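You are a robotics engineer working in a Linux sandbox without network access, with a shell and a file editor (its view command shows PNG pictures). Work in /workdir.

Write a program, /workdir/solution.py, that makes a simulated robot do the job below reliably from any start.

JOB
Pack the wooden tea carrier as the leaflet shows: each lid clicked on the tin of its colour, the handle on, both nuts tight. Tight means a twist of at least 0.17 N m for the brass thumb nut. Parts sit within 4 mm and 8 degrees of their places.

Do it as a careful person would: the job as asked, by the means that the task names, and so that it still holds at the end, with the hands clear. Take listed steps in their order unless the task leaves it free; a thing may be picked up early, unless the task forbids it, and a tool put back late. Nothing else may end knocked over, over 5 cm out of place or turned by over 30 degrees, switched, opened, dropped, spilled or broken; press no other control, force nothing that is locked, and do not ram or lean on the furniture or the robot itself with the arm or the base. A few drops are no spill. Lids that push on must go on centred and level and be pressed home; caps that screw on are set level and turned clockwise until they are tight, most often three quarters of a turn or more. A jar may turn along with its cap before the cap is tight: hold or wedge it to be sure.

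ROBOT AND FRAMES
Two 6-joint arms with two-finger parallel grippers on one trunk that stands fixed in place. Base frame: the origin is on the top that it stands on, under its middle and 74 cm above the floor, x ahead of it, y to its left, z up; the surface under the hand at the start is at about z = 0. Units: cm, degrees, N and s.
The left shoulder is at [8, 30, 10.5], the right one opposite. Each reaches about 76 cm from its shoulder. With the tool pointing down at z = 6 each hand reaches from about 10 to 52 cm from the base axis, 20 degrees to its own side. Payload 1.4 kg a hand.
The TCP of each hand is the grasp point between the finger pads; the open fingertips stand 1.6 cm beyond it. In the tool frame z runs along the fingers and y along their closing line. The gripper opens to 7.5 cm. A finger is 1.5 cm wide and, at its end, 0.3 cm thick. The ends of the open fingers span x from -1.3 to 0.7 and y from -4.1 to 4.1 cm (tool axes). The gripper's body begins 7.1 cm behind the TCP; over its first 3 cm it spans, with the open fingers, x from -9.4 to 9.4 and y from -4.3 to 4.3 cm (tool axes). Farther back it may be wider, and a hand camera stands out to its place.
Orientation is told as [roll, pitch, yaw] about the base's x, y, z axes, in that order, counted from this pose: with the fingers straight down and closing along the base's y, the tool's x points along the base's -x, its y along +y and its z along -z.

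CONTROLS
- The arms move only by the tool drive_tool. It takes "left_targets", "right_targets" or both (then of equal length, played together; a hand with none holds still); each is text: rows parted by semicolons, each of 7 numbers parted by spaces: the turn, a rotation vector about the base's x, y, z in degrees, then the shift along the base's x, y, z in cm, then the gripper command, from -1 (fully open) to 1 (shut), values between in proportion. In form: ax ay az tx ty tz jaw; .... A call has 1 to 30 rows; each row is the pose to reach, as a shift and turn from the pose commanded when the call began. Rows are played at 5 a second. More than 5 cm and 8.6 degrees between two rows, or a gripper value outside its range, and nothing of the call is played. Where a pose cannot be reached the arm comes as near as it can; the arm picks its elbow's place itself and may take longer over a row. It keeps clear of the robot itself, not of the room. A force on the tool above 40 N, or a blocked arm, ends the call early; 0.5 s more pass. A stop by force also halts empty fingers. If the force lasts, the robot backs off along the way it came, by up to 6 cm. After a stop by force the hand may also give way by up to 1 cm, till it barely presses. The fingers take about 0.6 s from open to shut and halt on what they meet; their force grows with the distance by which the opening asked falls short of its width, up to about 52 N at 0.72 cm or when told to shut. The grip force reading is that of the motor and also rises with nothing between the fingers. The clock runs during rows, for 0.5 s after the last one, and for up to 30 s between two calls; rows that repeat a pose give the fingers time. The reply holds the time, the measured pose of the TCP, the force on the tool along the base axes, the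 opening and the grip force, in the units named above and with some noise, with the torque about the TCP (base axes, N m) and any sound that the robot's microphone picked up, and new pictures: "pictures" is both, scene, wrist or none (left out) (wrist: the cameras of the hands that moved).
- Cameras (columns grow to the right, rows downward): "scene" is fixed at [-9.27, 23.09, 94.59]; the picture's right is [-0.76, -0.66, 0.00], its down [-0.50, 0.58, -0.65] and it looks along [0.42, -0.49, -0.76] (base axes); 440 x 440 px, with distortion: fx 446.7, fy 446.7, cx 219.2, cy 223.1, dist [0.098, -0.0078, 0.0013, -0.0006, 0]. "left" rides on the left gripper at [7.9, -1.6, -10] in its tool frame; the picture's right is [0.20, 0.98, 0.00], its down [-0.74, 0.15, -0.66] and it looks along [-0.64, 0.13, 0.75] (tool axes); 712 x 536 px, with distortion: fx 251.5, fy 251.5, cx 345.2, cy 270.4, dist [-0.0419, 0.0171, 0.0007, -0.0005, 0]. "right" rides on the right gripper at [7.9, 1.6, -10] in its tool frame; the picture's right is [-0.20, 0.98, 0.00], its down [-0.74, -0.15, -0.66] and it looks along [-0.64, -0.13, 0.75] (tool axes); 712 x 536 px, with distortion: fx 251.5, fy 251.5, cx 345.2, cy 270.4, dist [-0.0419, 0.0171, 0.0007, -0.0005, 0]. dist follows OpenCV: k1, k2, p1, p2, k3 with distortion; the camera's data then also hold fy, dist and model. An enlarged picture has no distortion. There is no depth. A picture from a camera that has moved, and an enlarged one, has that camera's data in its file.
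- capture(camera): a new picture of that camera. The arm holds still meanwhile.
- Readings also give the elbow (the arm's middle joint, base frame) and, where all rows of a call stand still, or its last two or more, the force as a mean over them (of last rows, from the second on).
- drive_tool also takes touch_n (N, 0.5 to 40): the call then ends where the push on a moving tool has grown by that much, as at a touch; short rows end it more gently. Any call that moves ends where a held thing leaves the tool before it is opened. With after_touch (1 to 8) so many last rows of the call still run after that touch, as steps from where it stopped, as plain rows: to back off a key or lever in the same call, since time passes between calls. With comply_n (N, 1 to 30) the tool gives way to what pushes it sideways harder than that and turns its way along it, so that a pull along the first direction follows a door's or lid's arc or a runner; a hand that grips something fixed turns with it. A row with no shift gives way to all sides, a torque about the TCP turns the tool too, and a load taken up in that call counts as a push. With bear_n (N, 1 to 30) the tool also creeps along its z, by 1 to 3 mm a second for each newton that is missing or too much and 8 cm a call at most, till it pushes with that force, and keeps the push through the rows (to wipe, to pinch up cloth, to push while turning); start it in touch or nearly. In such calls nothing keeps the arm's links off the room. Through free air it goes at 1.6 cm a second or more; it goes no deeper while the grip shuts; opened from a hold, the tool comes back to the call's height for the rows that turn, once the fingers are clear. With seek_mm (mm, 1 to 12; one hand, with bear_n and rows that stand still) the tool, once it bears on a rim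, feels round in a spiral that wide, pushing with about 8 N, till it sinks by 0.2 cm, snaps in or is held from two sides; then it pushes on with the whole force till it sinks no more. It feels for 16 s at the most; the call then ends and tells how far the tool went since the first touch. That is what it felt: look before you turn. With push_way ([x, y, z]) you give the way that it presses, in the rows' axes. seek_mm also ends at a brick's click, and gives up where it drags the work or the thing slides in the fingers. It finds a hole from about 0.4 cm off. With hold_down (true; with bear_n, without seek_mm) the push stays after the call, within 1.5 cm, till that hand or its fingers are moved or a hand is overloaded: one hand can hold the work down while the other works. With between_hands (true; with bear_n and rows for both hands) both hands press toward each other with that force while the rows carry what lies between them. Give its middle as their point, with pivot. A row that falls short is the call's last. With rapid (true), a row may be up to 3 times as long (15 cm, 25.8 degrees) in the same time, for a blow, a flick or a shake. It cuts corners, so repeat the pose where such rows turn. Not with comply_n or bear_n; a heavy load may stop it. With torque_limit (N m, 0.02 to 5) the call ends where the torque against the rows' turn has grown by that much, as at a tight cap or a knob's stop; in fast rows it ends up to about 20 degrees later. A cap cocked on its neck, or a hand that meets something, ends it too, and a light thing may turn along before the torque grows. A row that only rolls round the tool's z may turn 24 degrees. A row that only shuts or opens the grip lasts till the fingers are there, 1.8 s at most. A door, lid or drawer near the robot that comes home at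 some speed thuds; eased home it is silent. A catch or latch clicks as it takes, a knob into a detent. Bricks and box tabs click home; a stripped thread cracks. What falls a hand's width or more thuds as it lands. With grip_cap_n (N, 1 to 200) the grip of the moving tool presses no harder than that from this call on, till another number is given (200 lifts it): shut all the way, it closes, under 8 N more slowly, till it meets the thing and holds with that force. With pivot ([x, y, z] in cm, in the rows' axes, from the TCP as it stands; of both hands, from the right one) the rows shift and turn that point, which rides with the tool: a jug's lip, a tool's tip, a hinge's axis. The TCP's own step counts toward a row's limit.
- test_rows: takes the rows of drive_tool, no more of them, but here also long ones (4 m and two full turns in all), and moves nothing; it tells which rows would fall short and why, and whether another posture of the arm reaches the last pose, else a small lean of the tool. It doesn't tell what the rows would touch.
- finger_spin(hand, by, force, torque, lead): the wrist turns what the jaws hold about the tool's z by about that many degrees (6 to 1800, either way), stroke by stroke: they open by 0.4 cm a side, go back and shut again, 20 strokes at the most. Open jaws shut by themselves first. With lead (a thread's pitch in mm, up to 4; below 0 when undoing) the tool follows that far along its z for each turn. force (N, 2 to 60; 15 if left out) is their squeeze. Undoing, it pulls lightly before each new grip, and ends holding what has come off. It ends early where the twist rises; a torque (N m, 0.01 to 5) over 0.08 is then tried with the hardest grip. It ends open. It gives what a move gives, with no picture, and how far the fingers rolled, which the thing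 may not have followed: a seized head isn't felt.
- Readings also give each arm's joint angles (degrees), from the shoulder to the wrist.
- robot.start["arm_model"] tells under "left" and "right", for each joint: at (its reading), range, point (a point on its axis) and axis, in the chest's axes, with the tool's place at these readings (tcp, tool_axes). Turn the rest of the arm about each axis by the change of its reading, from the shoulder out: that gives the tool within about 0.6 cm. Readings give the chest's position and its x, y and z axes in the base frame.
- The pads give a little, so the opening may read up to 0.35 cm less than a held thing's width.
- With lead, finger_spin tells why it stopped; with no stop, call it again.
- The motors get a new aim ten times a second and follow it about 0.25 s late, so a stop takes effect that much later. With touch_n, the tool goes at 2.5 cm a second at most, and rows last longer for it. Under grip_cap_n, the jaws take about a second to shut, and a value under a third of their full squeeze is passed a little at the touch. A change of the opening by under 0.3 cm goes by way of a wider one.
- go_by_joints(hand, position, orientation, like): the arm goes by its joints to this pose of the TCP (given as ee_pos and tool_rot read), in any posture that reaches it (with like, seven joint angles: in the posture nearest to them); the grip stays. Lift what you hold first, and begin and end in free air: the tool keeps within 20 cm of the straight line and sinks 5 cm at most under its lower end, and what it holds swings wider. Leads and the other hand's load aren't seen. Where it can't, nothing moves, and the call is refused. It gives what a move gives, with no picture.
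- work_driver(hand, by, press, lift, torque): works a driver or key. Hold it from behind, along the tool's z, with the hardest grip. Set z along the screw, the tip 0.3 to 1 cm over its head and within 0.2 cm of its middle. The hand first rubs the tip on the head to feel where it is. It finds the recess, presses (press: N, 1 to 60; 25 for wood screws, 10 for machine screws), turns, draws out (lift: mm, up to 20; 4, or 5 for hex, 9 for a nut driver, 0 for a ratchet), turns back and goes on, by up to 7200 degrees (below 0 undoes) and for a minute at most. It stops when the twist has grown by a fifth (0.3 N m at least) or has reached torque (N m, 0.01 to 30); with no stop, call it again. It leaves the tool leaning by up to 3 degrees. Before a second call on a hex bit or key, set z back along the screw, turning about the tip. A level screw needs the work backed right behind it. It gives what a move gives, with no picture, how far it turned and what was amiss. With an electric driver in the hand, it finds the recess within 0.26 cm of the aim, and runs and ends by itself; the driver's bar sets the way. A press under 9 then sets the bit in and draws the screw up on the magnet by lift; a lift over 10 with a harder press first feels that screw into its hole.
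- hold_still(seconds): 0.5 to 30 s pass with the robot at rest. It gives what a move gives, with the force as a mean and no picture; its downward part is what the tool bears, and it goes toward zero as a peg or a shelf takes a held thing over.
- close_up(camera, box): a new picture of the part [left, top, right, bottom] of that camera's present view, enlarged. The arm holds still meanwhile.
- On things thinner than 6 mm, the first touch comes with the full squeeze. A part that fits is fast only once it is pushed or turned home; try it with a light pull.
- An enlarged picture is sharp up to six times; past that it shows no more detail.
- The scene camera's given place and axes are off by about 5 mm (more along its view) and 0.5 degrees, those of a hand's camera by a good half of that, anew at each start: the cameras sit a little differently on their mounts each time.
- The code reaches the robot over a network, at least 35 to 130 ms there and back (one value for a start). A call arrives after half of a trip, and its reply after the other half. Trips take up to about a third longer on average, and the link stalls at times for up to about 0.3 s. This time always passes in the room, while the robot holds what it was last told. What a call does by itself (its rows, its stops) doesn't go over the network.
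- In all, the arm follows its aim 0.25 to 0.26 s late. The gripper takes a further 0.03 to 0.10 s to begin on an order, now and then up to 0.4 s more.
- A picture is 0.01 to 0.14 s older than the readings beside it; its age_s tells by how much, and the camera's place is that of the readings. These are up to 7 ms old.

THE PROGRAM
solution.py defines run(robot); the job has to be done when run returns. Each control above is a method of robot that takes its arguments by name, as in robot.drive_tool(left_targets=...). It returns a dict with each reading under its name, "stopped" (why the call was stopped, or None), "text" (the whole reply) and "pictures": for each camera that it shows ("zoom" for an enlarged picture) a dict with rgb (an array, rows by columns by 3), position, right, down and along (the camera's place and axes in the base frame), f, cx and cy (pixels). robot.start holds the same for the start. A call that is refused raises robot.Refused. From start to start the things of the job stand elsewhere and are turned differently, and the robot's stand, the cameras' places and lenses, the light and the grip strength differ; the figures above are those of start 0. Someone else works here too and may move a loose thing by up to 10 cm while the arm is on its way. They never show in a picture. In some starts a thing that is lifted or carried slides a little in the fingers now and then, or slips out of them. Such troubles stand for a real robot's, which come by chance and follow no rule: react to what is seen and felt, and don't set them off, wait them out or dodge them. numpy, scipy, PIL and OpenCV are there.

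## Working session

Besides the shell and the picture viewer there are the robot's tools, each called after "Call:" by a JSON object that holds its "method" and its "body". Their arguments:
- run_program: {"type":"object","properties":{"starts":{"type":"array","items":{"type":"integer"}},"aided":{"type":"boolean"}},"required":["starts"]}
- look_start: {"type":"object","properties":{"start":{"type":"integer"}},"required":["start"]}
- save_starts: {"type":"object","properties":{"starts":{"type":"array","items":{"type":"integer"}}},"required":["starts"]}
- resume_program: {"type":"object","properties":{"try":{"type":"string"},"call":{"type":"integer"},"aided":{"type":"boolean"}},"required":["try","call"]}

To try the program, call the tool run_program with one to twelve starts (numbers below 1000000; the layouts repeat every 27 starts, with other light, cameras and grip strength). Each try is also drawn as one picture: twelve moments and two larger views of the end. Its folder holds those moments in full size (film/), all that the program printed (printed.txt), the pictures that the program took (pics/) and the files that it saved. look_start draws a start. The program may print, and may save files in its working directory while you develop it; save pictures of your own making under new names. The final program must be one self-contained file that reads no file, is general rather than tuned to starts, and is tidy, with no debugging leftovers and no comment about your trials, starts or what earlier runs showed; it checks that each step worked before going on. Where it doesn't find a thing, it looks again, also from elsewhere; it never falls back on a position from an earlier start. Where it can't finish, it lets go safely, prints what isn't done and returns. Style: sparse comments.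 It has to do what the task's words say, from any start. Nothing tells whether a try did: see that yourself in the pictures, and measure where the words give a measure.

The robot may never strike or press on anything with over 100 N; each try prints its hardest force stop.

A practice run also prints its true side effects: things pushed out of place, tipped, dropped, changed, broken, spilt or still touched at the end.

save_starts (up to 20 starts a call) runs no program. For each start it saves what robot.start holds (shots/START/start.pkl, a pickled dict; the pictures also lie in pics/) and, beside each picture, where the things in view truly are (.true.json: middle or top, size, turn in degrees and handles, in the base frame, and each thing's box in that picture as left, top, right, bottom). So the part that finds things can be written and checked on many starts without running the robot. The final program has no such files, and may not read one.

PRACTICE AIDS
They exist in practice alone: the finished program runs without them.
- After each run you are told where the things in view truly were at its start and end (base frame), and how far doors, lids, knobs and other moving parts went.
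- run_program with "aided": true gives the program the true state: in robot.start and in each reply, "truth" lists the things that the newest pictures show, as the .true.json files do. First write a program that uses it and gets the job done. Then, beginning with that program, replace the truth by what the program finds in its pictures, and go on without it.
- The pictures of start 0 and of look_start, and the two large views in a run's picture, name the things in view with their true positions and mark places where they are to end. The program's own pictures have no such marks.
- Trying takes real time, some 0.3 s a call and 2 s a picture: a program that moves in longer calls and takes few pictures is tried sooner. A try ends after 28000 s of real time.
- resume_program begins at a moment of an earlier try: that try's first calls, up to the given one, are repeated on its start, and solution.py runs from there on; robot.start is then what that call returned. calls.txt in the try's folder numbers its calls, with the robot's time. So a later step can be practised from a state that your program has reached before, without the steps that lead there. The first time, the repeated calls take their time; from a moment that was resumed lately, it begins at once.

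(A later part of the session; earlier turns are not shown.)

View /workdir/v/a.png

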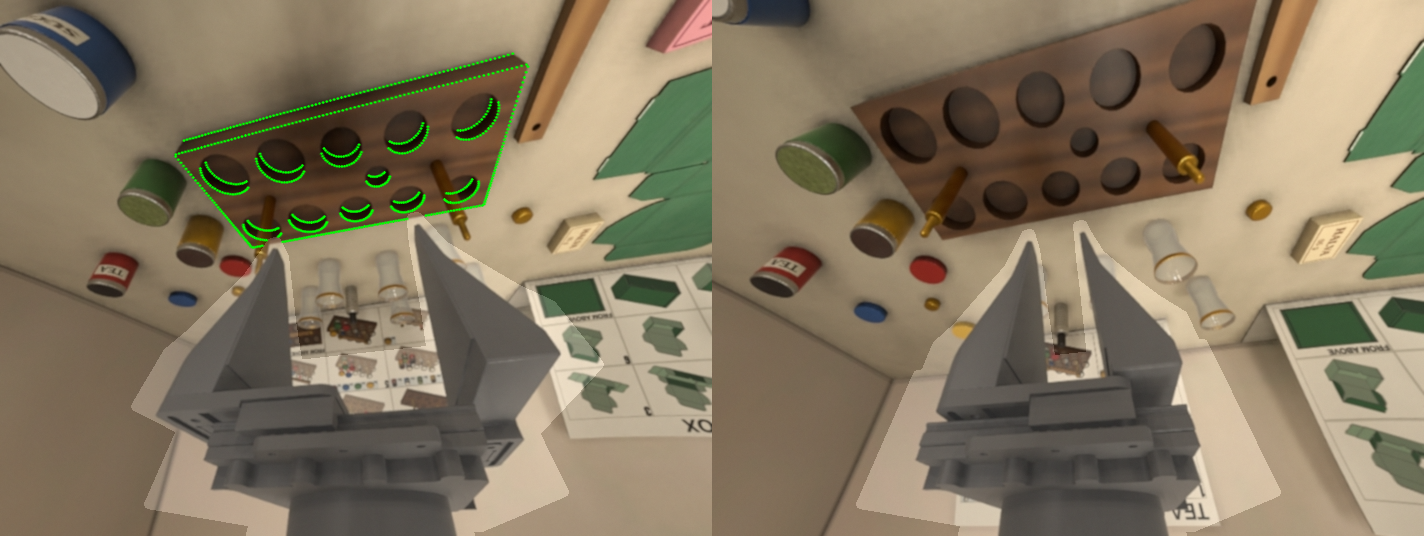

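```bash
cd /workdir && ls -la . src runs && cat src/a_kin.py
```

```text
.:
total 100
drwxr-xr-x  8 agent agent 4096 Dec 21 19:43 .
drwxr-xr-x 22 root  root  4096 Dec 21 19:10 ..
-rw-r--r--  1 agent agent 3397 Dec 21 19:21 base0.py
-rw-r--r--  1 agent agent  874 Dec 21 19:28 carfit.pkl
-rw-r--r--  1 agent agent 1990 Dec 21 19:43 dev.py
-rw-r--r--  1 agent agent  998 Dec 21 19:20 kin.py
-rw-r--r--  1 agent agent 1795 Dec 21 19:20 kin2.py
-rw-r--r--  1 agent agent  951 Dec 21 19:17 lay.py
-rw-r--r--  1 agent agent  625 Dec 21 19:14 mont.py
drwxr-xr-x  2 agent agent 4096 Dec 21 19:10 pics
drwxr-xr-x 14 agent agent 4096 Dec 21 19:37 runs
drwxr-xr-x 29 agent agent 4096 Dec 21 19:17 shots
-rw-r--r--  1 agent agent 5023 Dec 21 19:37 solution.py
drwxr-xr-x  2 agent agent 4096 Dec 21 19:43 src
drwxr-xr-x  3 agent agent 4096 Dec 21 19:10 start0
-rw-r--r--  1 agent agent  518 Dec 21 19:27 t1.py
-rw-r--r--  1 agent agent 4579 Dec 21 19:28 t2.py
-rw-r--r--  1 agent agent  999 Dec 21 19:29 t3.py
-rw-r--r--  1 agent agent 2163 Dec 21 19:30 t4.py
-rw-r--r--  1 agent agent  932 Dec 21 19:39 t5.py
-rw-r--r--  1 agent agent  850 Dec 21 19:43 t6.py
drwxr-xr-x  2 agent agent 4096 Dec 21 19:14 v
-rw-r--r--  1 agent agent 2905 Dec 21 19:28 vis0.py

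runs:
total 56
drwxr-xr-x 14 agent agent 4096 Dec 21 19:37 .
drwxr-xr-x  8 agent agent 4096 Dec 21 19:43 ..
drwxr-xr-x  4 agent agent 4096 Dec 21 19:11 001_start0
drwxr-xr-x  4 agent agent 4096 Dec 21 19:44 004_start2
drwxr-xr-x  4 agent agent 4096 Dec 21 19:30 005_start0
drwxr-xr-x  4 agent agent 4096 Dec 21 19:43 006_start1
drwxr-xr-x  4 agent agent 4096 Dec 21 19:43 006_start12
drwxr-xr-x  4 agent agent 4096 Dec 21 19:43 006_start14
drwxr-xr-x  4 agent agent 4096 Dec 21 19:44 006_start15
drwxr-xr-x  4 agent agent 4096 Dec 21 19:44 006_start22
drwxr-xr-x  4 agent agent 4096 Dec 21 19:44 006_start23
drwxr-xr-x  4 agent agent 4096 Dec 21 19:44 006_start4
drwxr-xr-x  4 agent agent 4096 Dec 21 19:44 006_start5
drwxr-xr-x  4 agent agent 4096 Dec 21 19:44 007_start0

src:
total 40
drwxr-xr-x 2 agent agent 4096 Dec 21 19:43 .
drwxr-xr-x 8 agent agent 4096 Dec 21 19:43 ..
-rw-r--r-- 1 agent agent 5569 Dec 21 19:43 a_kin.py
-rw-r--r-- 1 agent agent 7973 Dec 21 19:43 b_view.py
-rw-r--r-- 1 agent agent 5209 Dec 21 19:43 c_shapes.py
-rw-r--r-- 1 agent agent 4567 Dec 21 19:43 d_cal.py
"""Packs the tea carrier with the right arm, guided by its hand camera. Units: cm, degrees, N."""
import itertools

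import cv2
import numpy as np
from scipy.spatial.transform import Rotation

# ---------------------------------------------------------------- geometry

X, Y, Z = np.eye(3)


def turn(axis, degrees):
    a = np.radians(np.asarray(degrees, float))
    i, j = (axis + 1) % 3, (axis + 2) % 3
    R = np.zeros(a.shape + (3, 3))
    R[..., axis, axis] = 1
    R[..., i, i] = R[..., j, j] = np.cos(a)
    R[..., j, i], R[..., i, j] = np.sin(a), -np.sin(a)
    return R


def rot(vector):
    return Rotation.from_rotvec(vector, degrees=True).as_matrix()


def rotvec(R):
    return Rotation.from_matrix(R).as_rotvec(degrees=True)


def pose(p=(0, 0, 0), R=np.eye(3)):
    p, R = np.asarray(p, float), np.asarray(R, float)
    T = np.zeros(np.broadcast_shapes(p.shape[:-1], R.shape[:-2]) + (4, 4))
    T[..., :3, :3], T[..., :3, 3], T[..., 3, 3] = R, p, 1
    return T


def inverse(T):
    return np.linalg.inv(T)


def apply(T, P):
    return np.asarray(P, float) @ np.swapaxes(T[..., :3, :3], -1, -2) + (T[..., None, :3, 3] if T.ndim > 2 else T[:3, 3])


def shifted(T, d):
    return pose(T[..., :3, 3] + d, T[..., :3, :3])


def nudged(T, twist):
    return pose(T[:3, 3] + twist[:3], rot(twist[3:]) @ T[:3, :3])


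def difference(A, B):
    return np.r_[A[:3, 3] - B[:3, 3], rotvec(A[:3, :3] @ B[:3, :3].T)]


def norm(v):
    return np.linalg.norm(v, axis=-1)


def unit(v):
    return v / (norm(v)[..., None] + 1e-12)


def heading(v):
    return np.degrees(np.arctan2(v[..., 1], v[..., 0]))


def wrap(a):
    return (a + 180) % 360 - 180


def tilt(T):
    return np.degrees(np.arccos(np.clip(T[..., 2, 2], -1, 1)))


def upright(T):
    """The rotation that stands T's z axis up by the shortest way."""
    axis = np.cross(T[:3, 2], Z)
    return rot(unit(axis) * tilt(T))


def ring(n):
    a = 2 * np.pi * (np.arange(n) + 0.5) / n
    return np.c_[np.cos(a), np.sin(a), np.zeros(n)]


# ---------------------------------------------------------------- the arm

DOWN = np.diag([-1.0, 1.0, -1.0])
ARM_AXIS = np.array([6.0, -30.0, 10.5])
SHOULDER, UPPER, FORE, WRIST, TOOL = 2.0, 26.4, np.array([24.5, 0, 6.0]), 7.4, np.array([4.4, 0, 16.63])
JOINT_LOW = np.array([-146.0, -86, 27, -86.5, 4, -116.5])
JOINT_HIGH = np.array([171.0, 116, 173, 87.3, 176, 116.5])

# The arm's errors: joint offsets, camera mount, tilt and height of the base, link lengths, sag.
OFFSET, MOUNT, BASE, LINKS, SAG = slice(0, 6), slice(6, 12), slice(12, 15), slice(15, 17), slice(17, 22)
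ERROR_SPREAD = np.array([1e-3, 2, 2, 3, 3, 3, .3, .3, .3, .3, .3, .3, .8, .8, .8, .2, .2, .6, .6, .6, .3, .3])
NO_ERRORS = np.zeros(len(ERROR_SPREAD))
JOINT_PLAY = np.array([.12, .08, .1, .12, .12, .15])


def forward(q, errors=NO_ERRORS):
    q = np.asarray(q, float)
    upper = np.sin(np.radians(q[..., 1]))
    fore = np.sin(np.radians(q[..., 1] + q[..., 2] - 14))
    lean = np.sin(np.radians(q[..., 1] + q[..., 2] + q[..., 3]))
    side = np.sin(np.radians(q[..., 4] - 90))
    s, zero = errors[SAG], 0 * upper
    q = q + errors[OFFSET] + np.stack([zero, s[0] * upper + s[1] * fore, s[2] * fore, s[3] * lean, s[4] * side, zero], -1)
    R = turn(0, errors[BASE][0]) @ turn(1, errors[BASE][1]) @ turn(2, q[..., 0])
    p = ARM_AXIS + errors[BASE][2] * Z + R @ (SHOULDER * X)
    R = R @ turn(1, q[..., 1])
    p = p + R @ ((UPPER + errors[LINKS][0]) * Z)
    R = R @ turn(1, q[..., 2] - 90)
    p = p + R @ (FORE + errors[LINKS][1] * X)
    R = R @ turn(1, q[..., 3] - 90)
    p = p - R @ (WRIST * Z)
    R = R @ turn(0, 90 - q[..., 4]) @ turn(2, -q[..., 5]) @ DOWN
    return pose(p + R @ TOOL, R)


def nominal_joints(T):
    R = T[..., :3, :3]
    w = T[..., :3, 3] - R @ TOOL - ARM_AXIS
    q1 = heading(w)
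    L = turn(2, -q1) @ R
    side = np.degrees(np.arcsin(np.clip(L[..., 1, 2], -1, 1)))
    lean = np.degrees(np.arctan2(L[..., 0, 2], -L[..., 2, 2]))
    q6 = -heading((turn(0, -side) @ turn(1, lean) @ L @ DOWN)[..., 0])
    u = norm(w[..., :2]) - SHOULDER - WRIST * np.sin(np.radians(lean))
    v = w[..., 2] + WRIST * np.cos(np.radians(lean))
    fore = norm(FORE)
    bend = np.arccos(np.clip((u * u + v * v - UPPER ** 2 - fore ** 2) / (2 * UPPER * fore), -1, 1))
    q2 = np.degrees(np.arctan2(u, v) - np.arctan2(fore * np.sin(bend), UPPER + fore * np.cos(bend)))
    q3 = np.degrees(bend + np.arctan2(FORE[2], FORE[0]))
    return np.stack([q1, q2, q3, 180 - lean - q2 - q3, 90 - side, q6], -1)


def joints_for(T, errors):
    """The joint readings at which the tool truly is at T."""
    q = nominal_joints(T)
    for _ in range(4):
        q = nominal_joints(T @ inverse(forward(q, errors)) @ forward(q))
    return q


def joint_room(q):
    return np.minimum(q - JOINT_LOW, JOINT_HIGH - q).min(-1)


def hand_pose(p, yaw, lean=0.0):
    return pose(p, turn(2, yaw) @ turn(1, -np.asarray(lean, float)) @ DOWN)


# ---------------------------------------------------------------- the hand

# Sections of a finger: z, least x, thickness beyond the closing face.
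FINGER = np.array([[1.6, -0.45, 0.3], [0.8, -1.3, 0.45], [-1.2, -3.0, 0.9], [-3.2, -5.3, 1.95],
                   [-4.2, -6.9, 2.5], [-5.0, -9.4, 3.1], [-7.0, -9.4, 3.1]])
FINGER_FRONT = 0.7
FULL_OPENING = 7.5


def finger_corners(width, side):
    return np.array([[x, side * (width / 2 + y), z] for z, back, thick in FINGER
                     for x in (back, FINGER_FRONT) for y in (0, thick)])


def box_corners(low, high):
    return np.array(list(itertools.product(*zip(low, high))), float)
```

```bash
cd /workdir && cat src/b_view.py src/c_shapes.py src/d_cal.py
```

```text
# ---------------------------------------------------------------- pictures

class View:
    """A picture with the true pose of its camera as far as it is known."""

    def __init__(self, picture, mount, width):
        self.rgb = np.ascontiguousarray(picture["rgb"])
        self.f, self.centre = picture["f"], np.array([picture["cx"], picture["cy"]])
        self.dist = picture.get("dist", [0] * 5)
        self.mount, self.width = mount, width
        self.q = nominal_joints(camera_pose(picture) @ inverse(mount))
        self.smooth = cv2.GaussianBlur(self.rgb.astype(np.float32), (0, 0), 0.7)
        self.size = np.array(self.rgb.shape[1::-1])
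        self.covered = None
        self.place(NO_ERRORS)

    def camera_at(self, errors, play=0.0):
        return forward(self.q + play, errors) @ nudged(self.mount, errors[MOUNT])

    def place(self, errors):
        self.tool, self.camera = forward(self.q, errors), self.camera_at(errors)
        self.covered = None
        return self

    @property
    def eye(self):
        return self.camera[:3, 3]

    def project(self, P):
        C = (P - self.eye) @ self.camera[:3, :3]
        depth = np.maximum(C[..., 2], 1e-3)
        x, y = np.clip(C[..., 0] / depth, -9, 9), np.clip(C[..., 1] / depth, -9, 9)
        k1, k2, p1, p2 = self.dist[:4]
        r2 = np.minimum(x * x + y * y, 4)
        gain = 1 + k1 * r2 + k2 * r2 * r2
        uv = np.stack([x * gain + 2 * p1 * x * y + p2 * (r2 + 2 * x * x),
                       y * gain + 2 * p2 * x * y + p1 * (r2 + 2 * y * y)], -1)
        return np.where(C[..., 2:] > 0.5, uv * self.f + self.centre, -1e4)

    def sample(self, image, uv):
        flat = uv.reshape(-1, uv.shape[-2] if uv.ndim > 2 else 1, 2).astype(np.float32)
        parts = [cv2.remap(image, flat[i:i + 30000], None, cv2.INTER_LINEAR, borderMode=cv2.BORDER_REPLICATE)
                 for i in range(0, len(flat), 30000)]
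        return np.concatenate(parts).reshape(uv.shape[:-1] + image.shape[2:])

    def hand_mask(self):
        if self.covered is None:
            mask = np.zeros(self.rgb.shape[:2], np.uint8)
            bodies = [box_corners((-9.4, -4.5, -9.4), (0.9, 4.5, -6.2)), box_corners((-7.3, -2.9, -14), (-1.5, 2.9, -9))]
            for side in (-1, 1):
                corners = finger_corners(self.width, side)
                bodies += [corners[i:i + 8] for i in range(0, len(corners) - 4, 4)]
            for body in bodies:
                uv = self.project(apply(self.tool, body))
                cv2.fillConvexPoly(mask, cv2.convexHull(uv[uv[:, 0] > -9e3].round().astype(np.int32)), 1)
            gap = cv2.distanceTransform(1 - mask, cv2.DIST_L2, 3)
            self.covered = (gap < 0.018 * self.f).astype(np.float32)
        return self.covered

    def shows(self, P, border=3):
        uv = self.project(P)
        inside = ((uv > border) & (uv < self.size - 1 - border)).all(-1)
        return inside & (self.sample(self.hand_mask(), uv) < 0.5)

    def find_edges(self, P, tangent, sign, reach):
        """For each model point the nearby picture edge: offset along the normal, the normal, the contrast."""
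        uv = self.project(P)
        along = unit(self.project(P + 0.02 * tangent) - uv)
        normal = np.c_[-along[:, 1], along[:, 0]]
        step = max(0.5, reach / 10)
        s = np.arange(-reach - 2 * step, reach + 2.01 * step, step)
        image = self.smooth if step <= 0.8 else cv2.GaussianBlur(self.smooth, (0, 0), 0.7 * step)
        line = uv[:, None] + s[None, :, None] * normal[:, None]
        profile = sum(self.sample(image, line + k * along[:, None]) for k in (-1.2, 0, 1.2)) / 3
        change = profile[:, 2:] - profile[:, :-2]
        grey = change @ np.float32([0.4, 0.4, 0.2])
        colour = norm(change - grey[..., None])
        slope = np.where(sign[:, None] == 0, np.hypot(grey, 0.8 * colour), grey * sign[:, None])
        level = profile[:, 2:-2].mean(-1) + 25
        peak = (slope[:, 1:-1] >= slope[:, :-2]) & (slope[:, 1:-1] >= slope[:, 2:])
        contrast = np.where(peak, slope[:, 1:-1], 0) / level
        score = np.sqrt(np.maximum(contrast, 0)) * np.exp(-0.5 * (s[2:-2] / (0.8 * reach)) ** 2)
        rows, i = np.arange(len(P)), score.argmax(1)
        a, b, c = slope[rows, i], slope[rows, i + 1], slope[rows, i + 2]
        offset = s[i + 2] + step * np.clip(0.5 * (a - c) / np.minimum(a - 2 * b + c, -1e-6), -1, 1)
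        return offset, normal, contrast[rows, i]

    def plane(self, xs, ys, z):
        """The picture as seen straight down on the level z, and where that is valid."""
        P = np.stack(np.broadcast_arrays(xs[None], ys[:, None], z), -1)
        return self.sample(self.smooth, self.project(P)), self.shows(P)


def camera_pose(picture):
    u, _, v = np.linalg.svd(np.array([picture["right"], picture["down"], picture["along"]]).T)
    return pose(picture["position"], u @ v)


class Fit:
    """Fits the edges of a shape to pictures, from a first pose and its covariance."""

    def __init__(self, views, shape, start, cov, reach, blockers=(), seed=None):
        self.pose = start if seed is None else seed
        prior = np.linalg.inv(cov)
        self.support, self.count, self.info = 0.0, 0, np.zeros((6, 6))
        while True:
            finest = True
            rows = []
            for view in views:
                scale = view.f / norm(self.pose[:3, 3] - view.eye)
                least = 1.6 + view.f / 600
                finest &= reach * scale <= least
                rows.append(self.measure(view, shape, max(least, reach * scale), blockers))
            J, offset, weight, scale, found = (np.concatenate(r) for r in zip(*rows))
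            if found.sum() < 8:
                self.support = 0.0
                break
            gap, step = difference(self.pose, start), np.zeros(6)
            for shrink in (1.0, 0.7, 0.5, 0.35, 0.35):
                miss = (offset - J @ step) / (shrink * scale)
                w = found * weight / (1 + miss ** 2) ** 2 / (0.5 * scale) ** 2 * min(1.0, 150 / found.sum())
                self.info = J.T @ (w[:, None] * J)
                step = np.linalg.solve(self.info + prior, J.T @ (w * offset) - prior @ gap)
            self.pose = nudged(self.pose, step)
            good = found & (abs(offset - J @ step) < 0.45 * scale)
            self.count, self.support = good.sum(), (good * weight).sum() / weight.sum()
            if finest and (reach < 0.02 or abs(J @ step).mean() < 0.15):
                break
            reach *= 0.62
        self.cov = np.linalg.inv(self.info + prior)
        gap = difference(self.pose, start)
        self.surprise = np.sqrt(gap @ prior @ gap)

    def measure(self, view, shape, reach, blockers):
        P, tangent, sign, weight = shape.edges(apply(inverse(self.pose), view.eye))
        P, tangent = apply(self.pose, P), tangent @ self.pose[:3, :3].T
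        keep = view.shows(P) & ~hidden(P, view.eye, blockers) if len(P) else []
        if np.sum(keep) == 0:
            return np.zeros((0, 6)), np.zeros(0), np.zeros(0), np.zeros(0), np.zeros(0, bool)
        P, tangent, sign, weight = P[keep], tangent[keep], sign[keep], weight[keep]
        offset, normal, contrast = view.find_edges(P, tangent, sign, reach)
        uv = view.project(P)
        G = np.stack([((view.project(P + 0.01 * e) - uv) * normal).sum(1) * 100 for e in (X, Y, Z)], 1)
        J = np.c_[G, np.radians(np.cross(P - self.pose[:3, 3], G))]
        return J, offset, weight, np.full(len(P), reach), contrast > 0.012


def hidden(P, eye, blockers):
    out = np.zeros(len(P), bool)
    for shape, T in blockers:
        back = inverse(T)
        out |= shape.hides(apply(back, P), apply(back, eye), 0.12)
    return out


def spread(*sigmas):
    return np.diag(np.square(np.array(sigmas, float)))


def edge_set(parts):
    parts = [(P, np.broadcast_to(t, P.shape), np.full(len(P), s), np.full(len(P), w)) for P, t, s, w in parts]
    return tuple(np.concatenate(column) for column in zip(*parts))


# ---------------------------------------------------------------- the parts

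class Round:
    """A turned part. Its outline runs from the foot up as (r, z, weight of a line seen there)."""

    def __init__(self, outline, sides=1.0, foot=1.0):
        self.outline = np.array(outline, float)
        self.sides, self.foot = sides, foot
        self.radius, self.height = self.outline[:, 0].max(), self.outline[-1, 1]

    def radius_at(self, z):
        return np.interp(z, self.outline[:, 1], self.outline[:, 0])

    def hides(self, P, eye, margin):
        z = np.linspace(0, self.height, int(self.height / 0.25) + 2)
        ray = eye - P
        share = (z - P[:, 2:]) / np.where(abs(ray[:, 2:]) < 1e-6, 1e-6, ray[:, 2:])
        r = norm(P[:, None, :2] + share[..., None] * ray[:, None, :2])
        return ((share > 0.004) & (share < 1) & (r < self.radius_at(z) + margin)).any(1)

    def edges(self, eye):
        r, z, line = self.outline.T
        normals = np.r_[[[0, -1]], unit(np.c_[np.diff(z), -np.diff(r)]), [[0, 1]]]
        u = ring(max(24, int(28 * self.radius)))
        parts = []
        for i in range(len(r)):
            P = r[i] * u + z[i] * Z
            below, above = (((n[0] * u + n[1] * Z) * (eye - P)).sum(1) > 0 for n in normals[i:i + 2])
            parts.append((P[below != above], np.cross(Z, u)[below != above], 0, self.foot if z[i] < 0.3 else 1.0))
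            if line[i]:
                parts.append((P[below & above], np.cross(Z, u)[below & above], 0, line[i]))
        for i, (out, up) in enumerate(normals[1:-1]):
            cosine = (r[i] - up / max(out, 1e-6) * (eye[2] - z[i])) / max(norm(eye[:2]), 1e-6)
            n = int(np.hypot(r[i + 1] - r[i], z[i + 1] - z[i]) / 0.25)
            if abs(cosine) < 1 and n:
                for side in (-1, 1):
                    d = turn(2, heading(eye) + side * np.degrees(np.arccos(cosine))) @ X
                    a, b = r[i] * d + z[i] * Z, r[i + 1] * d + z[i + 1] * Z
                    parts.append((a + (np.arange(n)[:, None] + 0.5) / n * (b - a), unit(b - a), 0, self.sides))
        edges = edge_set(parts)
        seen = ~self.hides(edges[0], eye, -0.04)
        return tuple(e[seen] for e in edges)

    def distance(self, P):
        r, z = norm(P[..., :2]), P[..., 2]
        gaps = []
        for low, high, radius in self.hull:
            a, b = r - radius, np.maximum(low - z, z - high)
            gaps.append(np.hypot(np.maximum(a, 0), np.maximum(b, 0)) + np.minimum(np.maximum(a, b), 0))
        return np.min(gaps, 0)


def line_points(a, b, spacing=0.35):
    n = max(2, int(norm(b - a) / spacing))
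    return a + (np.arange(n)[:, None] + 0.5) / n * (b - a)


class Board:
    """A rectangular board with round pockets (x, y, r), darker than the table."""

    def __init__(self, length, width, height, pockets, floor):
        self.half, self.height = np.array([length / 2, width / 2]), height
        self.pockets, self.floor = np.array(pockets), floor

    def hides(self, P, eye, margin):
        out = np.zeros(len(P), bool)
        for z in (0, self.height / 2, self.height):
            share = (z - P[:, 2:]) / (eye[2] - P[:, 2:])
            out |= (share[:, 0] > 0.004) & (abs(P[:, :2] + share * (eye - P)[:, :2]) < self.half + margin).all(1)
        return out

    def edges(self, eye):
        parts, top = [], self.height * Z
        corners = np.c_[np.array([[1, 1], [-1, 1], [-1, -1], [1, -1]]) * self.half, np.zeros(4)]
        for a, b in zip(corners, np.roll(corners, -1, 0)):
            along = unit(b - a)
            facing = (eye - a) @ np.cross(along, Z) / eye[2]
            if facing < 0:
                parts.append((line_points(a, b) + top, along, 1, 1.0))
            elif facing > 0.2:
                parts += [(line_points(a, b) + top, along, -1, 0.3), (line_points(a, b), along, 1, 0.1)]
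        for x, y, r in self.pockets:
            u = ring(int(20 * r) + 8)
            rim, tangent = [x, y, self.height] + r * u, np.cross(Z, u)
            ray = rim - eye
            facing = (ray * u).sum(1) / -ray[:, 2]
            parts.append((rim[facing > 0.2], tangent[facing > 0.2], 1, 1.0))
            foot = rim - (self.height - self.floor) * Z
            through = foot + (eye - foot) * (self.height - self.floor) / (eye[2] - self.floor)
            seen = (facing > 0.25) & (norm(through[:, :2] - [x, y]) < r - 0.3)
            parts.append((foot[seen], tangent[seen], -1, 0.5))
        return edge_set(parts)

    def distance(self, P):
        d = np.concatenate([abs(P[..., :2]) - self.half, abs(P[..., 2:] - self.height / 2) - self.height / 2], -1)
        return norm(np.maximum(d, 0)) + np.minimum(d.max(-1), 0)


PITCH, ROW, POST_X, DECK, POCKET_FLOOR = 6.2, 4.1, 9.3, 2.5, 0.72
GLASS_SEATS = [(i * PITCH, j * ROW) for i in (-2, -1, 0) for j in (-1, 1)]
TIN_SEATS = {"red": (PITCH, -ROW), "green": (2 * PITCH, -ROW), "blue": (PITCH, ROW), "yellow": (2 * PITCH, ROW)}
INFUSER_SEAT = (-PITCH / 2, 0)
CARRIER = Board(31.6, 14.8, DECK, [(*s, 2.036) for s in GLASS_SEATS] + [(*s, 2.435) for s in TIN_SEATS.values()]
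                + [(*INFUSER_SEAT, 1.341)], POCKET_FLOOR)
POST = Round([(0.62, 0, 0), (0.62, 10.7, 0), (0.3, 10.71, 0), (0.3, 12.9, 0)])


# ---------------------------------------------------------------- calibration

class Calibration:
    """Kalman filter over the arm's errors and the carrier's place, fed with views of the carrier."""

    def __init__(self, place=(0.0, 0.0, 0.0)):
        self.state = np.r_[NO_ERRORS, place]
        self.cov = spread(*ERROR_SPREAD, 2, 2, 6)

    @property
    def errors(self):
        return self.state[:-3]

    @property
    def carrier(self):
        return carrier_pose(self.state[-3:])

    def loosen(self, shift, spin):
        self.cov[-3:, -3:] += spread(shift, shift, spin)

    def sensitivity(self, view, state):
        """How the carrier would appear in the view for this state, and how that changes with state and joint play."""
        def appears(s, play=0.0):
            return view.camera @ inverse(view.camera_at(s[:-3], play)) @ carrier_pose(s[-3:])

        T = appears(state)
        J = np.array([difference(appears(state + d), T) for d in 0.01 * np.eye(len(state))]).T * 100
        K = np.array([difference(appears(state, d), T) for d in np.diag(JOINT_PLAY)]).T
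        return T, J, K @ K.T + spread(.02, .02, .02, .03, .03, .03)

    def match(self, view, blockers=(), seeds=1):
        view.place(self.errors)
        T, J, noise = self.sensitivity(view, self.state)
        cov = J @ self.cov @ J.T + noise
        reach = np.clip(3 * np.sqrt(np.trace(cov[:3, :3])), 0.5, 1.5)
        starts = [np.zeros(6)] + list(np.random.default_rng(0).multivariate_normal(np.zeros(6), cov, seeds - 1))
        blockers = list(blockers) + posts(T)
        return max((Fit([view], CARRIER, T, 4 * cov, reach, blockers, nudged(T, s)) for s in starts),
                   key=lambda fit: fit.support)

    def learn(self, view, fit):
        state = self.state
        for _ in range(3):
            T, J, noise = self.sensitivity(view, state)
            noise = noise + fit.cov
            gain = self.cov @ J.T @ np.linalg.inv(J @ self.cov @ J.T + noise)
            state = self.state + gain @ (difference(fit.pose, T) + J @ (state - self.state))
        keep = np.eye(len(state)) - gain @ J
        self.state, self.cov = state, keep @ self.cov @ keep.T + gain @ noise @ gain.T


def carrier_pose(place):
    return pose([place[0], place[1], 0], turn(2, place[2]))


def posts(carrier):
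    return [(POST, carrier @ pose([x, 0, 0])) for x in (-POST_X, POST_X)]


def guess_carrier(views):
    """The place (x, y, yaw up to a half turn) where a dark brown rectangle fits the views best."""
    xs, ys = np.arange(-5, 60, 0.5), np.arange(-70, 15, 0.5)
    total, seen = 0, 0
    for view in views:
        image, valid = view.plane(xs, ys, DECK)
        table = np.percentile(image[valid], 75, axis=0)
        r, g, b = np.moveaxis((image + 3) / (table + 3), -1, 0)
        wood = (g < 0.55) & (r > 1.02 * g) & (r < 2.2 * g) & (b > 0.55 * g)
        total, seen = total + valid * np.where(wood, 1.0, -1.0), seen + valid
    evidence = (total / np.maximum(seen, 1)).astype(np.float32)
    grid = np.stack(np.meshgrid(*[np.arange(-20, 20.1, 0.5)] * 2), -1)
    best = (-np.inf,)
    for yaw in range(0, 180, 3):
        gap = (abs(grid @ turn(2, yaw)[:2, :2]) - CARRIER.half).max(-1)
        score = cv2.filter2D(evidence, -1, np.where(gap < 0, 1.0, -1.0 * (gap < 2.5)), borderType=cv2.BORDER_CONSTANT)
        row, column = np.unravel_index(score.argmax(), score.shape)
        best = max(best, (score.max(), xs[column], ys[row], yaw))
    return np.array(best[1:], float)


def calibrate(views):
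    """Finds the carrier in the views and learns the arm's errors from it; None if it isn't there."""
    place = guess_carrier(views)
    outline = apply(carrier_pose(place), [(x, y, DECK) for x, y, _ in CARRIER.pockets])
    views = sorted(views, key=lambda v: -v.shows(outline).sum() + norm(v.eye - outline.mean(0)) / 20)
    tries = []
    for first in views[:3]:
        for flip in (0, 180):
            cal = Calibration(place + [0, 0, flip])
            fit = cal.match(first, seeds=6)
            tries.append((fit.support, fit.count, cal, first, fit))
        support, count, cal, view, fit = max(tries, key=lambda t: t[0])
        if support > 0.8 and count > 150:
            break
    if support < 0.65:
        return None
    cal.learn(view.place(cal.errors), fit)
    for _ in range(2):
        for other in [v for v in views if v is not view]:
            fit = cal.match(other, seeds=2)
            if fit.support > 0.65 and fit.count > 80:
                cal.learn(other, fit)
                views.remove(other)
    return cal
```

```bash
cd /workdir && cat dev.py base0.py t6.py mont.py
```

```text
import glob, json, pickle, sys, os, time
import numpy as np, cv2
np.set_printoptions(precision=3,suppress=True,linewidth=170)
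SRC=''.join(open(f).read() for f in sorted(glob.glob('/workdir/src/*.py')))
open('/tmp/sol_lib.py','w').write(SRC); sys.path.insert(0,'/tmp')
from sol_lib import *
from mont import mont
def picture(path):
    d=json.load(open(path+'.json')); d['rgb']=cv2.imread(path+'.png')[...,::-1]; return d
def load_run(run,zoom=False):
    L=pickle.load(open(run+'/log.pkl','rb')); m=L[0]['arm_model']['right']
    tool=pose(np.array(m['tcp'])+L[0]['chest position'],np.array(m['tool_axes']).T)
    mount=inverse(tool)@camera_pose(L[0]['pictures']['right'])
    fr=iter(sorted(glob.glob(run+'/pics/*_right.json'))); fz=iter(sorted(glob.glob(run+'/pics/*_zoom.json'))); V=[]; w=7.5
    for e in L:
        w=e.get('right_grip_width',w)
        for key,it in (('right',fr),('zoom',fz)):
            if key in e['pictures']:
                f=next(it)[:-5]
                if key=='zoom' and (not zoom or e['kw']['camera']!='right'): continue
                v=View(picture(f),mount,w); v.name=os.path.basename(f); v.entry=e; V.append(v)
    return L,V
def truth(L):
    T={}
    for e in L:
        for t in e.get('truth',[]): T.setdefault((t['name'],round(t['centre'][0]/3) if 'glass' in t['name'] or 'nut' in t['name'] else 0,round(t['centre'][1]/3) if 'glass' in t['name'] or 'nut' in t['name'] else 0),t)
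    return [t for t in T.values() if 'gift' not in t['name']]
def canvas(v,sc=1): return cv2.resize(np.ascontiguousarray(v.rgb[...,::-1]),None,fx=sc,fy=sc,interpolation=cv2.INTER_CUBIC)
def dots(im,v,P,sc=1,col=(0,255,0),r=12):
    for u in v.project(np.atleast_2d(P)):
        if abs(u).max()<5000: cv2.circle(im,(int(round(((u[0]+.5)*sc-.5)*16)),int(round(((u[1]+.5)*sc-.5)*16))),r,col,-1,cv2.LINE_AA,4)
    return im
def overlay(im,v,shape,T,sc=1,col=(0,255,0),r=12):
    P=apply(T,shape.edges(apply(inverse(T),v.eye))[0]); return dots(im,v,P[v.shows(P)],sc,col,r)
import numpy as np, cv2, pickle
from scipy.spatial.transform import Rotation as Rot
np.set_printoptions(precision=2,suppress=True,linewidth=160)
DOWN=np.diag([-1.,1,-1])
def rx(a): return Rot.from_euler('x',a,degrees=True).as_matrix()
def ry(a): return Rot.from_euler('y',a,degrees=True).as_matrix()
def rz(a): return Rot.from_euler('z',a,degrees=True).as_matrix()
def fk(q):
    A=rz(q[0]); p=np.array([6,-30,10.5])+A@[2,0,0]
    A=A@ry(q[1]); p=p+A@[0,0,26.4]
    A=A@ry(q[2]-90); p=p+A@[24.5,0,6]
    A=A@ry(q[3]-90); p=p+A@[0,0,-7.4]
    A=A@rx(90-q[4])@rz(-q[5])@DOWN
    return p+A@[4.4,0,16.63],A
def ik(p,R):
    W=p-4.4*R[:,0]-16.63*R[:,2]
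    d=W[:2]-[6,-30]
    q1=np.degrees(np.arctan2(d[1],d[0]))
    L=rz(-q1)@R
    z=L[:,2]
    side=np.degrees(np.arcsin(np.clip(z[1],-1,1)))
    lean=np.degrees(np.arctan2(z[0],-z[2]))
    E=rx(-side)@ry(lean)@L@DOWN
    q6=-np.degrees(np.arctan2(E[1,0],E[0,0]))
    a=np.radians(lean)
    u,v=np.hypot(*d)-2-7.4*np.sin(a),W[2]-10.5+7.4*np.cos(a)
    l1,l2=26.4,np.hypot(24.5,6)
    c=(u*u+v*v-l1*l1-l2*l2)/(2*l1*l2)
    if abs(c)>1: return None
    b=np.arccos(c)
    q2=np.degrees(np.arctan2(u,v)-np.arctan2(l2*np.sin(b),l1+l2*np.cos(b)))
    q3=np.degrees(b+np.arctan2(6,24.5))
    return np.array([q1,q2,q3,180-lean-q2-q3,90-side,q6])
class Arm:
    def __init__(s,robot):
        s.r=robot; s.log=[]; s.n=0; s.take(robot.start,'start',{}); s.cp,s.cR=s.p.copy(),s.R.copy(); s.jaw=-1
    def take(s,rep,name,kw):
        e={k:v for k,v in rep.items() if k!='pictures'}
        e['pictures']={c:{k:v for k,v in d.items() if k!='rgb'} for c,d in (rep.get('pictures') or {}).items()}
        e['call']=s.n; e['name']=name; e['kw']=kw; s.n+=1
        if hasattr(s,'cp'): e['cmd']=(s.cp.copy(),s.cR.copy())
        s.log.append(e); s.rep=rep
        if 'right_ee_pos' in rep:
            s.p=np.array(rep['right_ee_pos']); s.R=Rot.from_euler('xyz',rep['right_tool_rot'],degrees=True).as_matrix()@DOWN
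            s.q=np.delete(rep['right_joint angles'],2)
        return rep
    def call(s,name,**kw): return s.take(getattr(s.r,name)(**kw),name,kw)
    def rows(s,poses,**kw):
        for i in range(0,len(poses),30):
            ch=poses[i:i+30]
            txt=';'.join(' '.join('%.3f'%v for v in [*Rot.from_matrix(R@s.cR.T).as_rotvec(degrees=True),*(p-s.cp),s.jaw]) for p,R in ch)
            s.cp,s.cR=ch[-1]
            k=dict(kw)
            if i+30<len(poses): k.pop('pictures',None)
            rep=s.call('drive_tool',right_targets=txt,**k)
            if rep['stopped']: print('STOP',rep['stopped']); break
        return rep
    def goq(s,q,**kw):
        q0=ik(s.cp,s.cR); q=np.array(q,float); n=1
        while 1:
            P=[fk(q0+(q-q0)*t) for t in np.linspace(0,1,n+1)]
            if all(np.linalg.norm(a[0]-b[0])<4 and Rot.from_matrix(a[1]@b[1].T).magnitude()<np.radians(8) for a,b in zip(P,P[1:])): break
            n+=1
        return s.rows(P[1:]+[P[-1]],**kw)
    def go(s,p,R,**kw): return s.goq(ik(np.array(p,float),R),**kw)
    def save(s): pickle.dump(s.log,open('log.pkl','wb'))
    def err(s): return np.r_[s.p-s.cp,ik(s.p,s.R)-ik(s.cp,s.cR)]
def scene_box(st,p,half):
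    c=st['pictures']['scene']; d=np.array(p)-c['position']
    u,v=c['cx']+c['f']*(d@c['right'])/(d@c['along']),c['cy']+c['f']*(d@c['down'])/(d@c['along'])
    return [int(max(0,u-half)),int(max(0,v-half)),int(min(440,u+half)),int(min(440,v+half))]
from dev import *
for run in sorted(glob.glob('runs/006*'))+['runs/007_start0','runs/004_start2']:
    L,V=load_run(run); t=time.time(); car=L[0]['truth'][0]
    g=guess_carrier(V[1:]); cal=calibrate(V[1:])
    print(run,car['centre'],car['yaw'],g,round(time.time()-t,1),V[0].mount[:3,3])
    if cal is None: print('FAIL'); continue
    print('  ',cal.state.round(2))
    out=[]
    for v in V:
        f=cal.match(v); T=cal.carrier
        E=f.pose@inverse(T); tip=v.tool[:3,3]
        if f.count>80: out.append('%d:%.2f/%.2f/%.2f'%(f.count,f.support,norm(apply(E,tip)-tip),norm(rotvec(E[:3,:3]))))
    print('  ',' '.join(out))
    pickle.dump(cal,open(run+'/cal.pkl','wb'))
im=canvas(V[3]); im[V[3].hand_mask()>0]+=np.uint8(40); im2=canvas(V[-2]); im2[V[-2].hand_mask()>0]+=np.uint8(40); mont([overlay(im,V[3],CARRIER,cal.carrier),im2],'v/a.png')
import sys, cv2, numpy as np
def mont(files, out, cols=2, scale=1.0):
    ims=[cv2.imread(f) if isinstance(f,str) else f for f in files]
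    ims=[cv2.resize(i,None,fx=scale,fy=scale,interpolation=cv2.INTER_CUBIC if scale>1 else cv2.INTER_AREA) for i in ims]
    h=max(i.shape[0] for i in ims); w=max(i.shape[1] for i in ims)
    rows=(len(ims)+cols-1)//cols
    M=np.zeros((rows*h,cols*w,3),np.uint8)
    for k,i in enumerate(ims):
        M[k//cols*h:k//cols*h+i.shape[0], k%cols*w:k%cols*w+i.shape[1]]=i
    cv2.imwrite(out,M)
if __name__=="__main__":
    mont(sys.argv[4:],sys.argv[1],int(sys.argv[2]),float(sys.argv[3]))
```

```bash
cd /workdir && cat solution.py | sed -n '/^def run/,$p'; ls runs/007_start0/pics | head -100; python3 mont.py v/a.png 3 0.9 runs/007_start0/pics/0{27,32,37,42,47}_zoom.png runs/005_start0/pics/033_zoom.png
```

```text
def run(robot):
    a=Arm(robot)
    try:
        st=robot.start; eye=st['pictures']['scene']['position']
        q=ik(a.p,a.R)
        a.goq([q[0],q[1]-3,q[2]-14,q[3]+5,90,q[5]])
        for q in [[-22,-20,104,86,90,0],[15,-20,104,86,90,0],[55,-15,99,86,90,0],[25,5,76,86,110,100],[25,5,76,86,80,100],[0,25,58,86,110,-110],[-10,5,78,86,72,-90],[30,20,60,86,125,-100]]:
            a.goq(q,pictures='wrist')
        mid=np.array([36,-8,30.]); v=mid-eye; v/=np.linalg.norm(v)
        z=np.array([1,.75,0.]); z-=(z@v)*v; z/=np.linalg.norm(z)
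        for ang in (0,90,-90,45,-45):
            x=Rot.from_rotvec(z*np.radians(ang)).apply(v); R=np.c_[x,np.cross(z,x),z]
            p=mid+4*z+2*x; q=ik(p,R); print(ang,q)
            if abs(q[5])>118: continue
            a.goq(q); a.call('close_up',camera='scene',box=scene_box(st,mid-2*z,70))
        def zoom(P,half):
            c=a.rep['pictures']['right']; d=np.array(P)-c['position']; u,w=c['cx']+c['f']*(d@c['right'])/(d@c['along']),c['cy']+c['f']*(d@c['down'])/(d@c['along'])
            keep=a.rep; a.call('close_up',camera='right',box=[int(max(0,u-half*1.33)),int(max(0,w-half)),int(min(712,u+half*1.33)),int(min(536,w+half))]); a.rep=keep
        a.goq([0,0,88,86,90,0])
        for P,az,lean,d in [((38.8,-13.7,3.8),26,20,(-3,0,11)),((34.2,-41.1,2.9),-21,10,(-5,0,13)),((26.8,-48.7,.6),-42,10,(-2,0,12)),((58.7,-42.4,3.9),-13,45,(-5,0,10)),((40.2,-3.3,.7),38,15,(-2,0,10))]:
            R=rz(az)@ry(-lean)@DOWN; p=np.array(P)+rz(az)@d
            q=ik(p,R); up=q-[0,8,14,0,0,0]; a.goq(up); a.goq(q,pictures='wrist'); zoom(P,62); a.goq(up)
    finally:
        a.save()
000_left.json
000_left.png
000_right.json
000_right.png
000_scene.json
000_scene.png
002_right.json
002_right.png
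003_right.json
003_right.png
005_right.json
005_right.png
006_right.json
006_right.png
008_right.json
008_right.png
009_right.json
009_right.png
011_right.json
011_right.png
012_right.json
012_right.png
015_zoom.json
015_zoom.png
017_zoom.json
017_zoom.png
020_zoom.json
020_zoom.png
022_zoom.json
022_zoom.png
026_right.json
026_right.png
027_zoom.json
027_zoom.png
031_right.json
031_right.png
032_zoom.json
032_zoom.png
036_right.json
036_right.png
037_zoom.json
037_zoom.png
041_right.json
041_right.png
042_zoom.json
042_zoom.png
046_right.json
046_right.png
047_zoom.json
047_zoom.png
```

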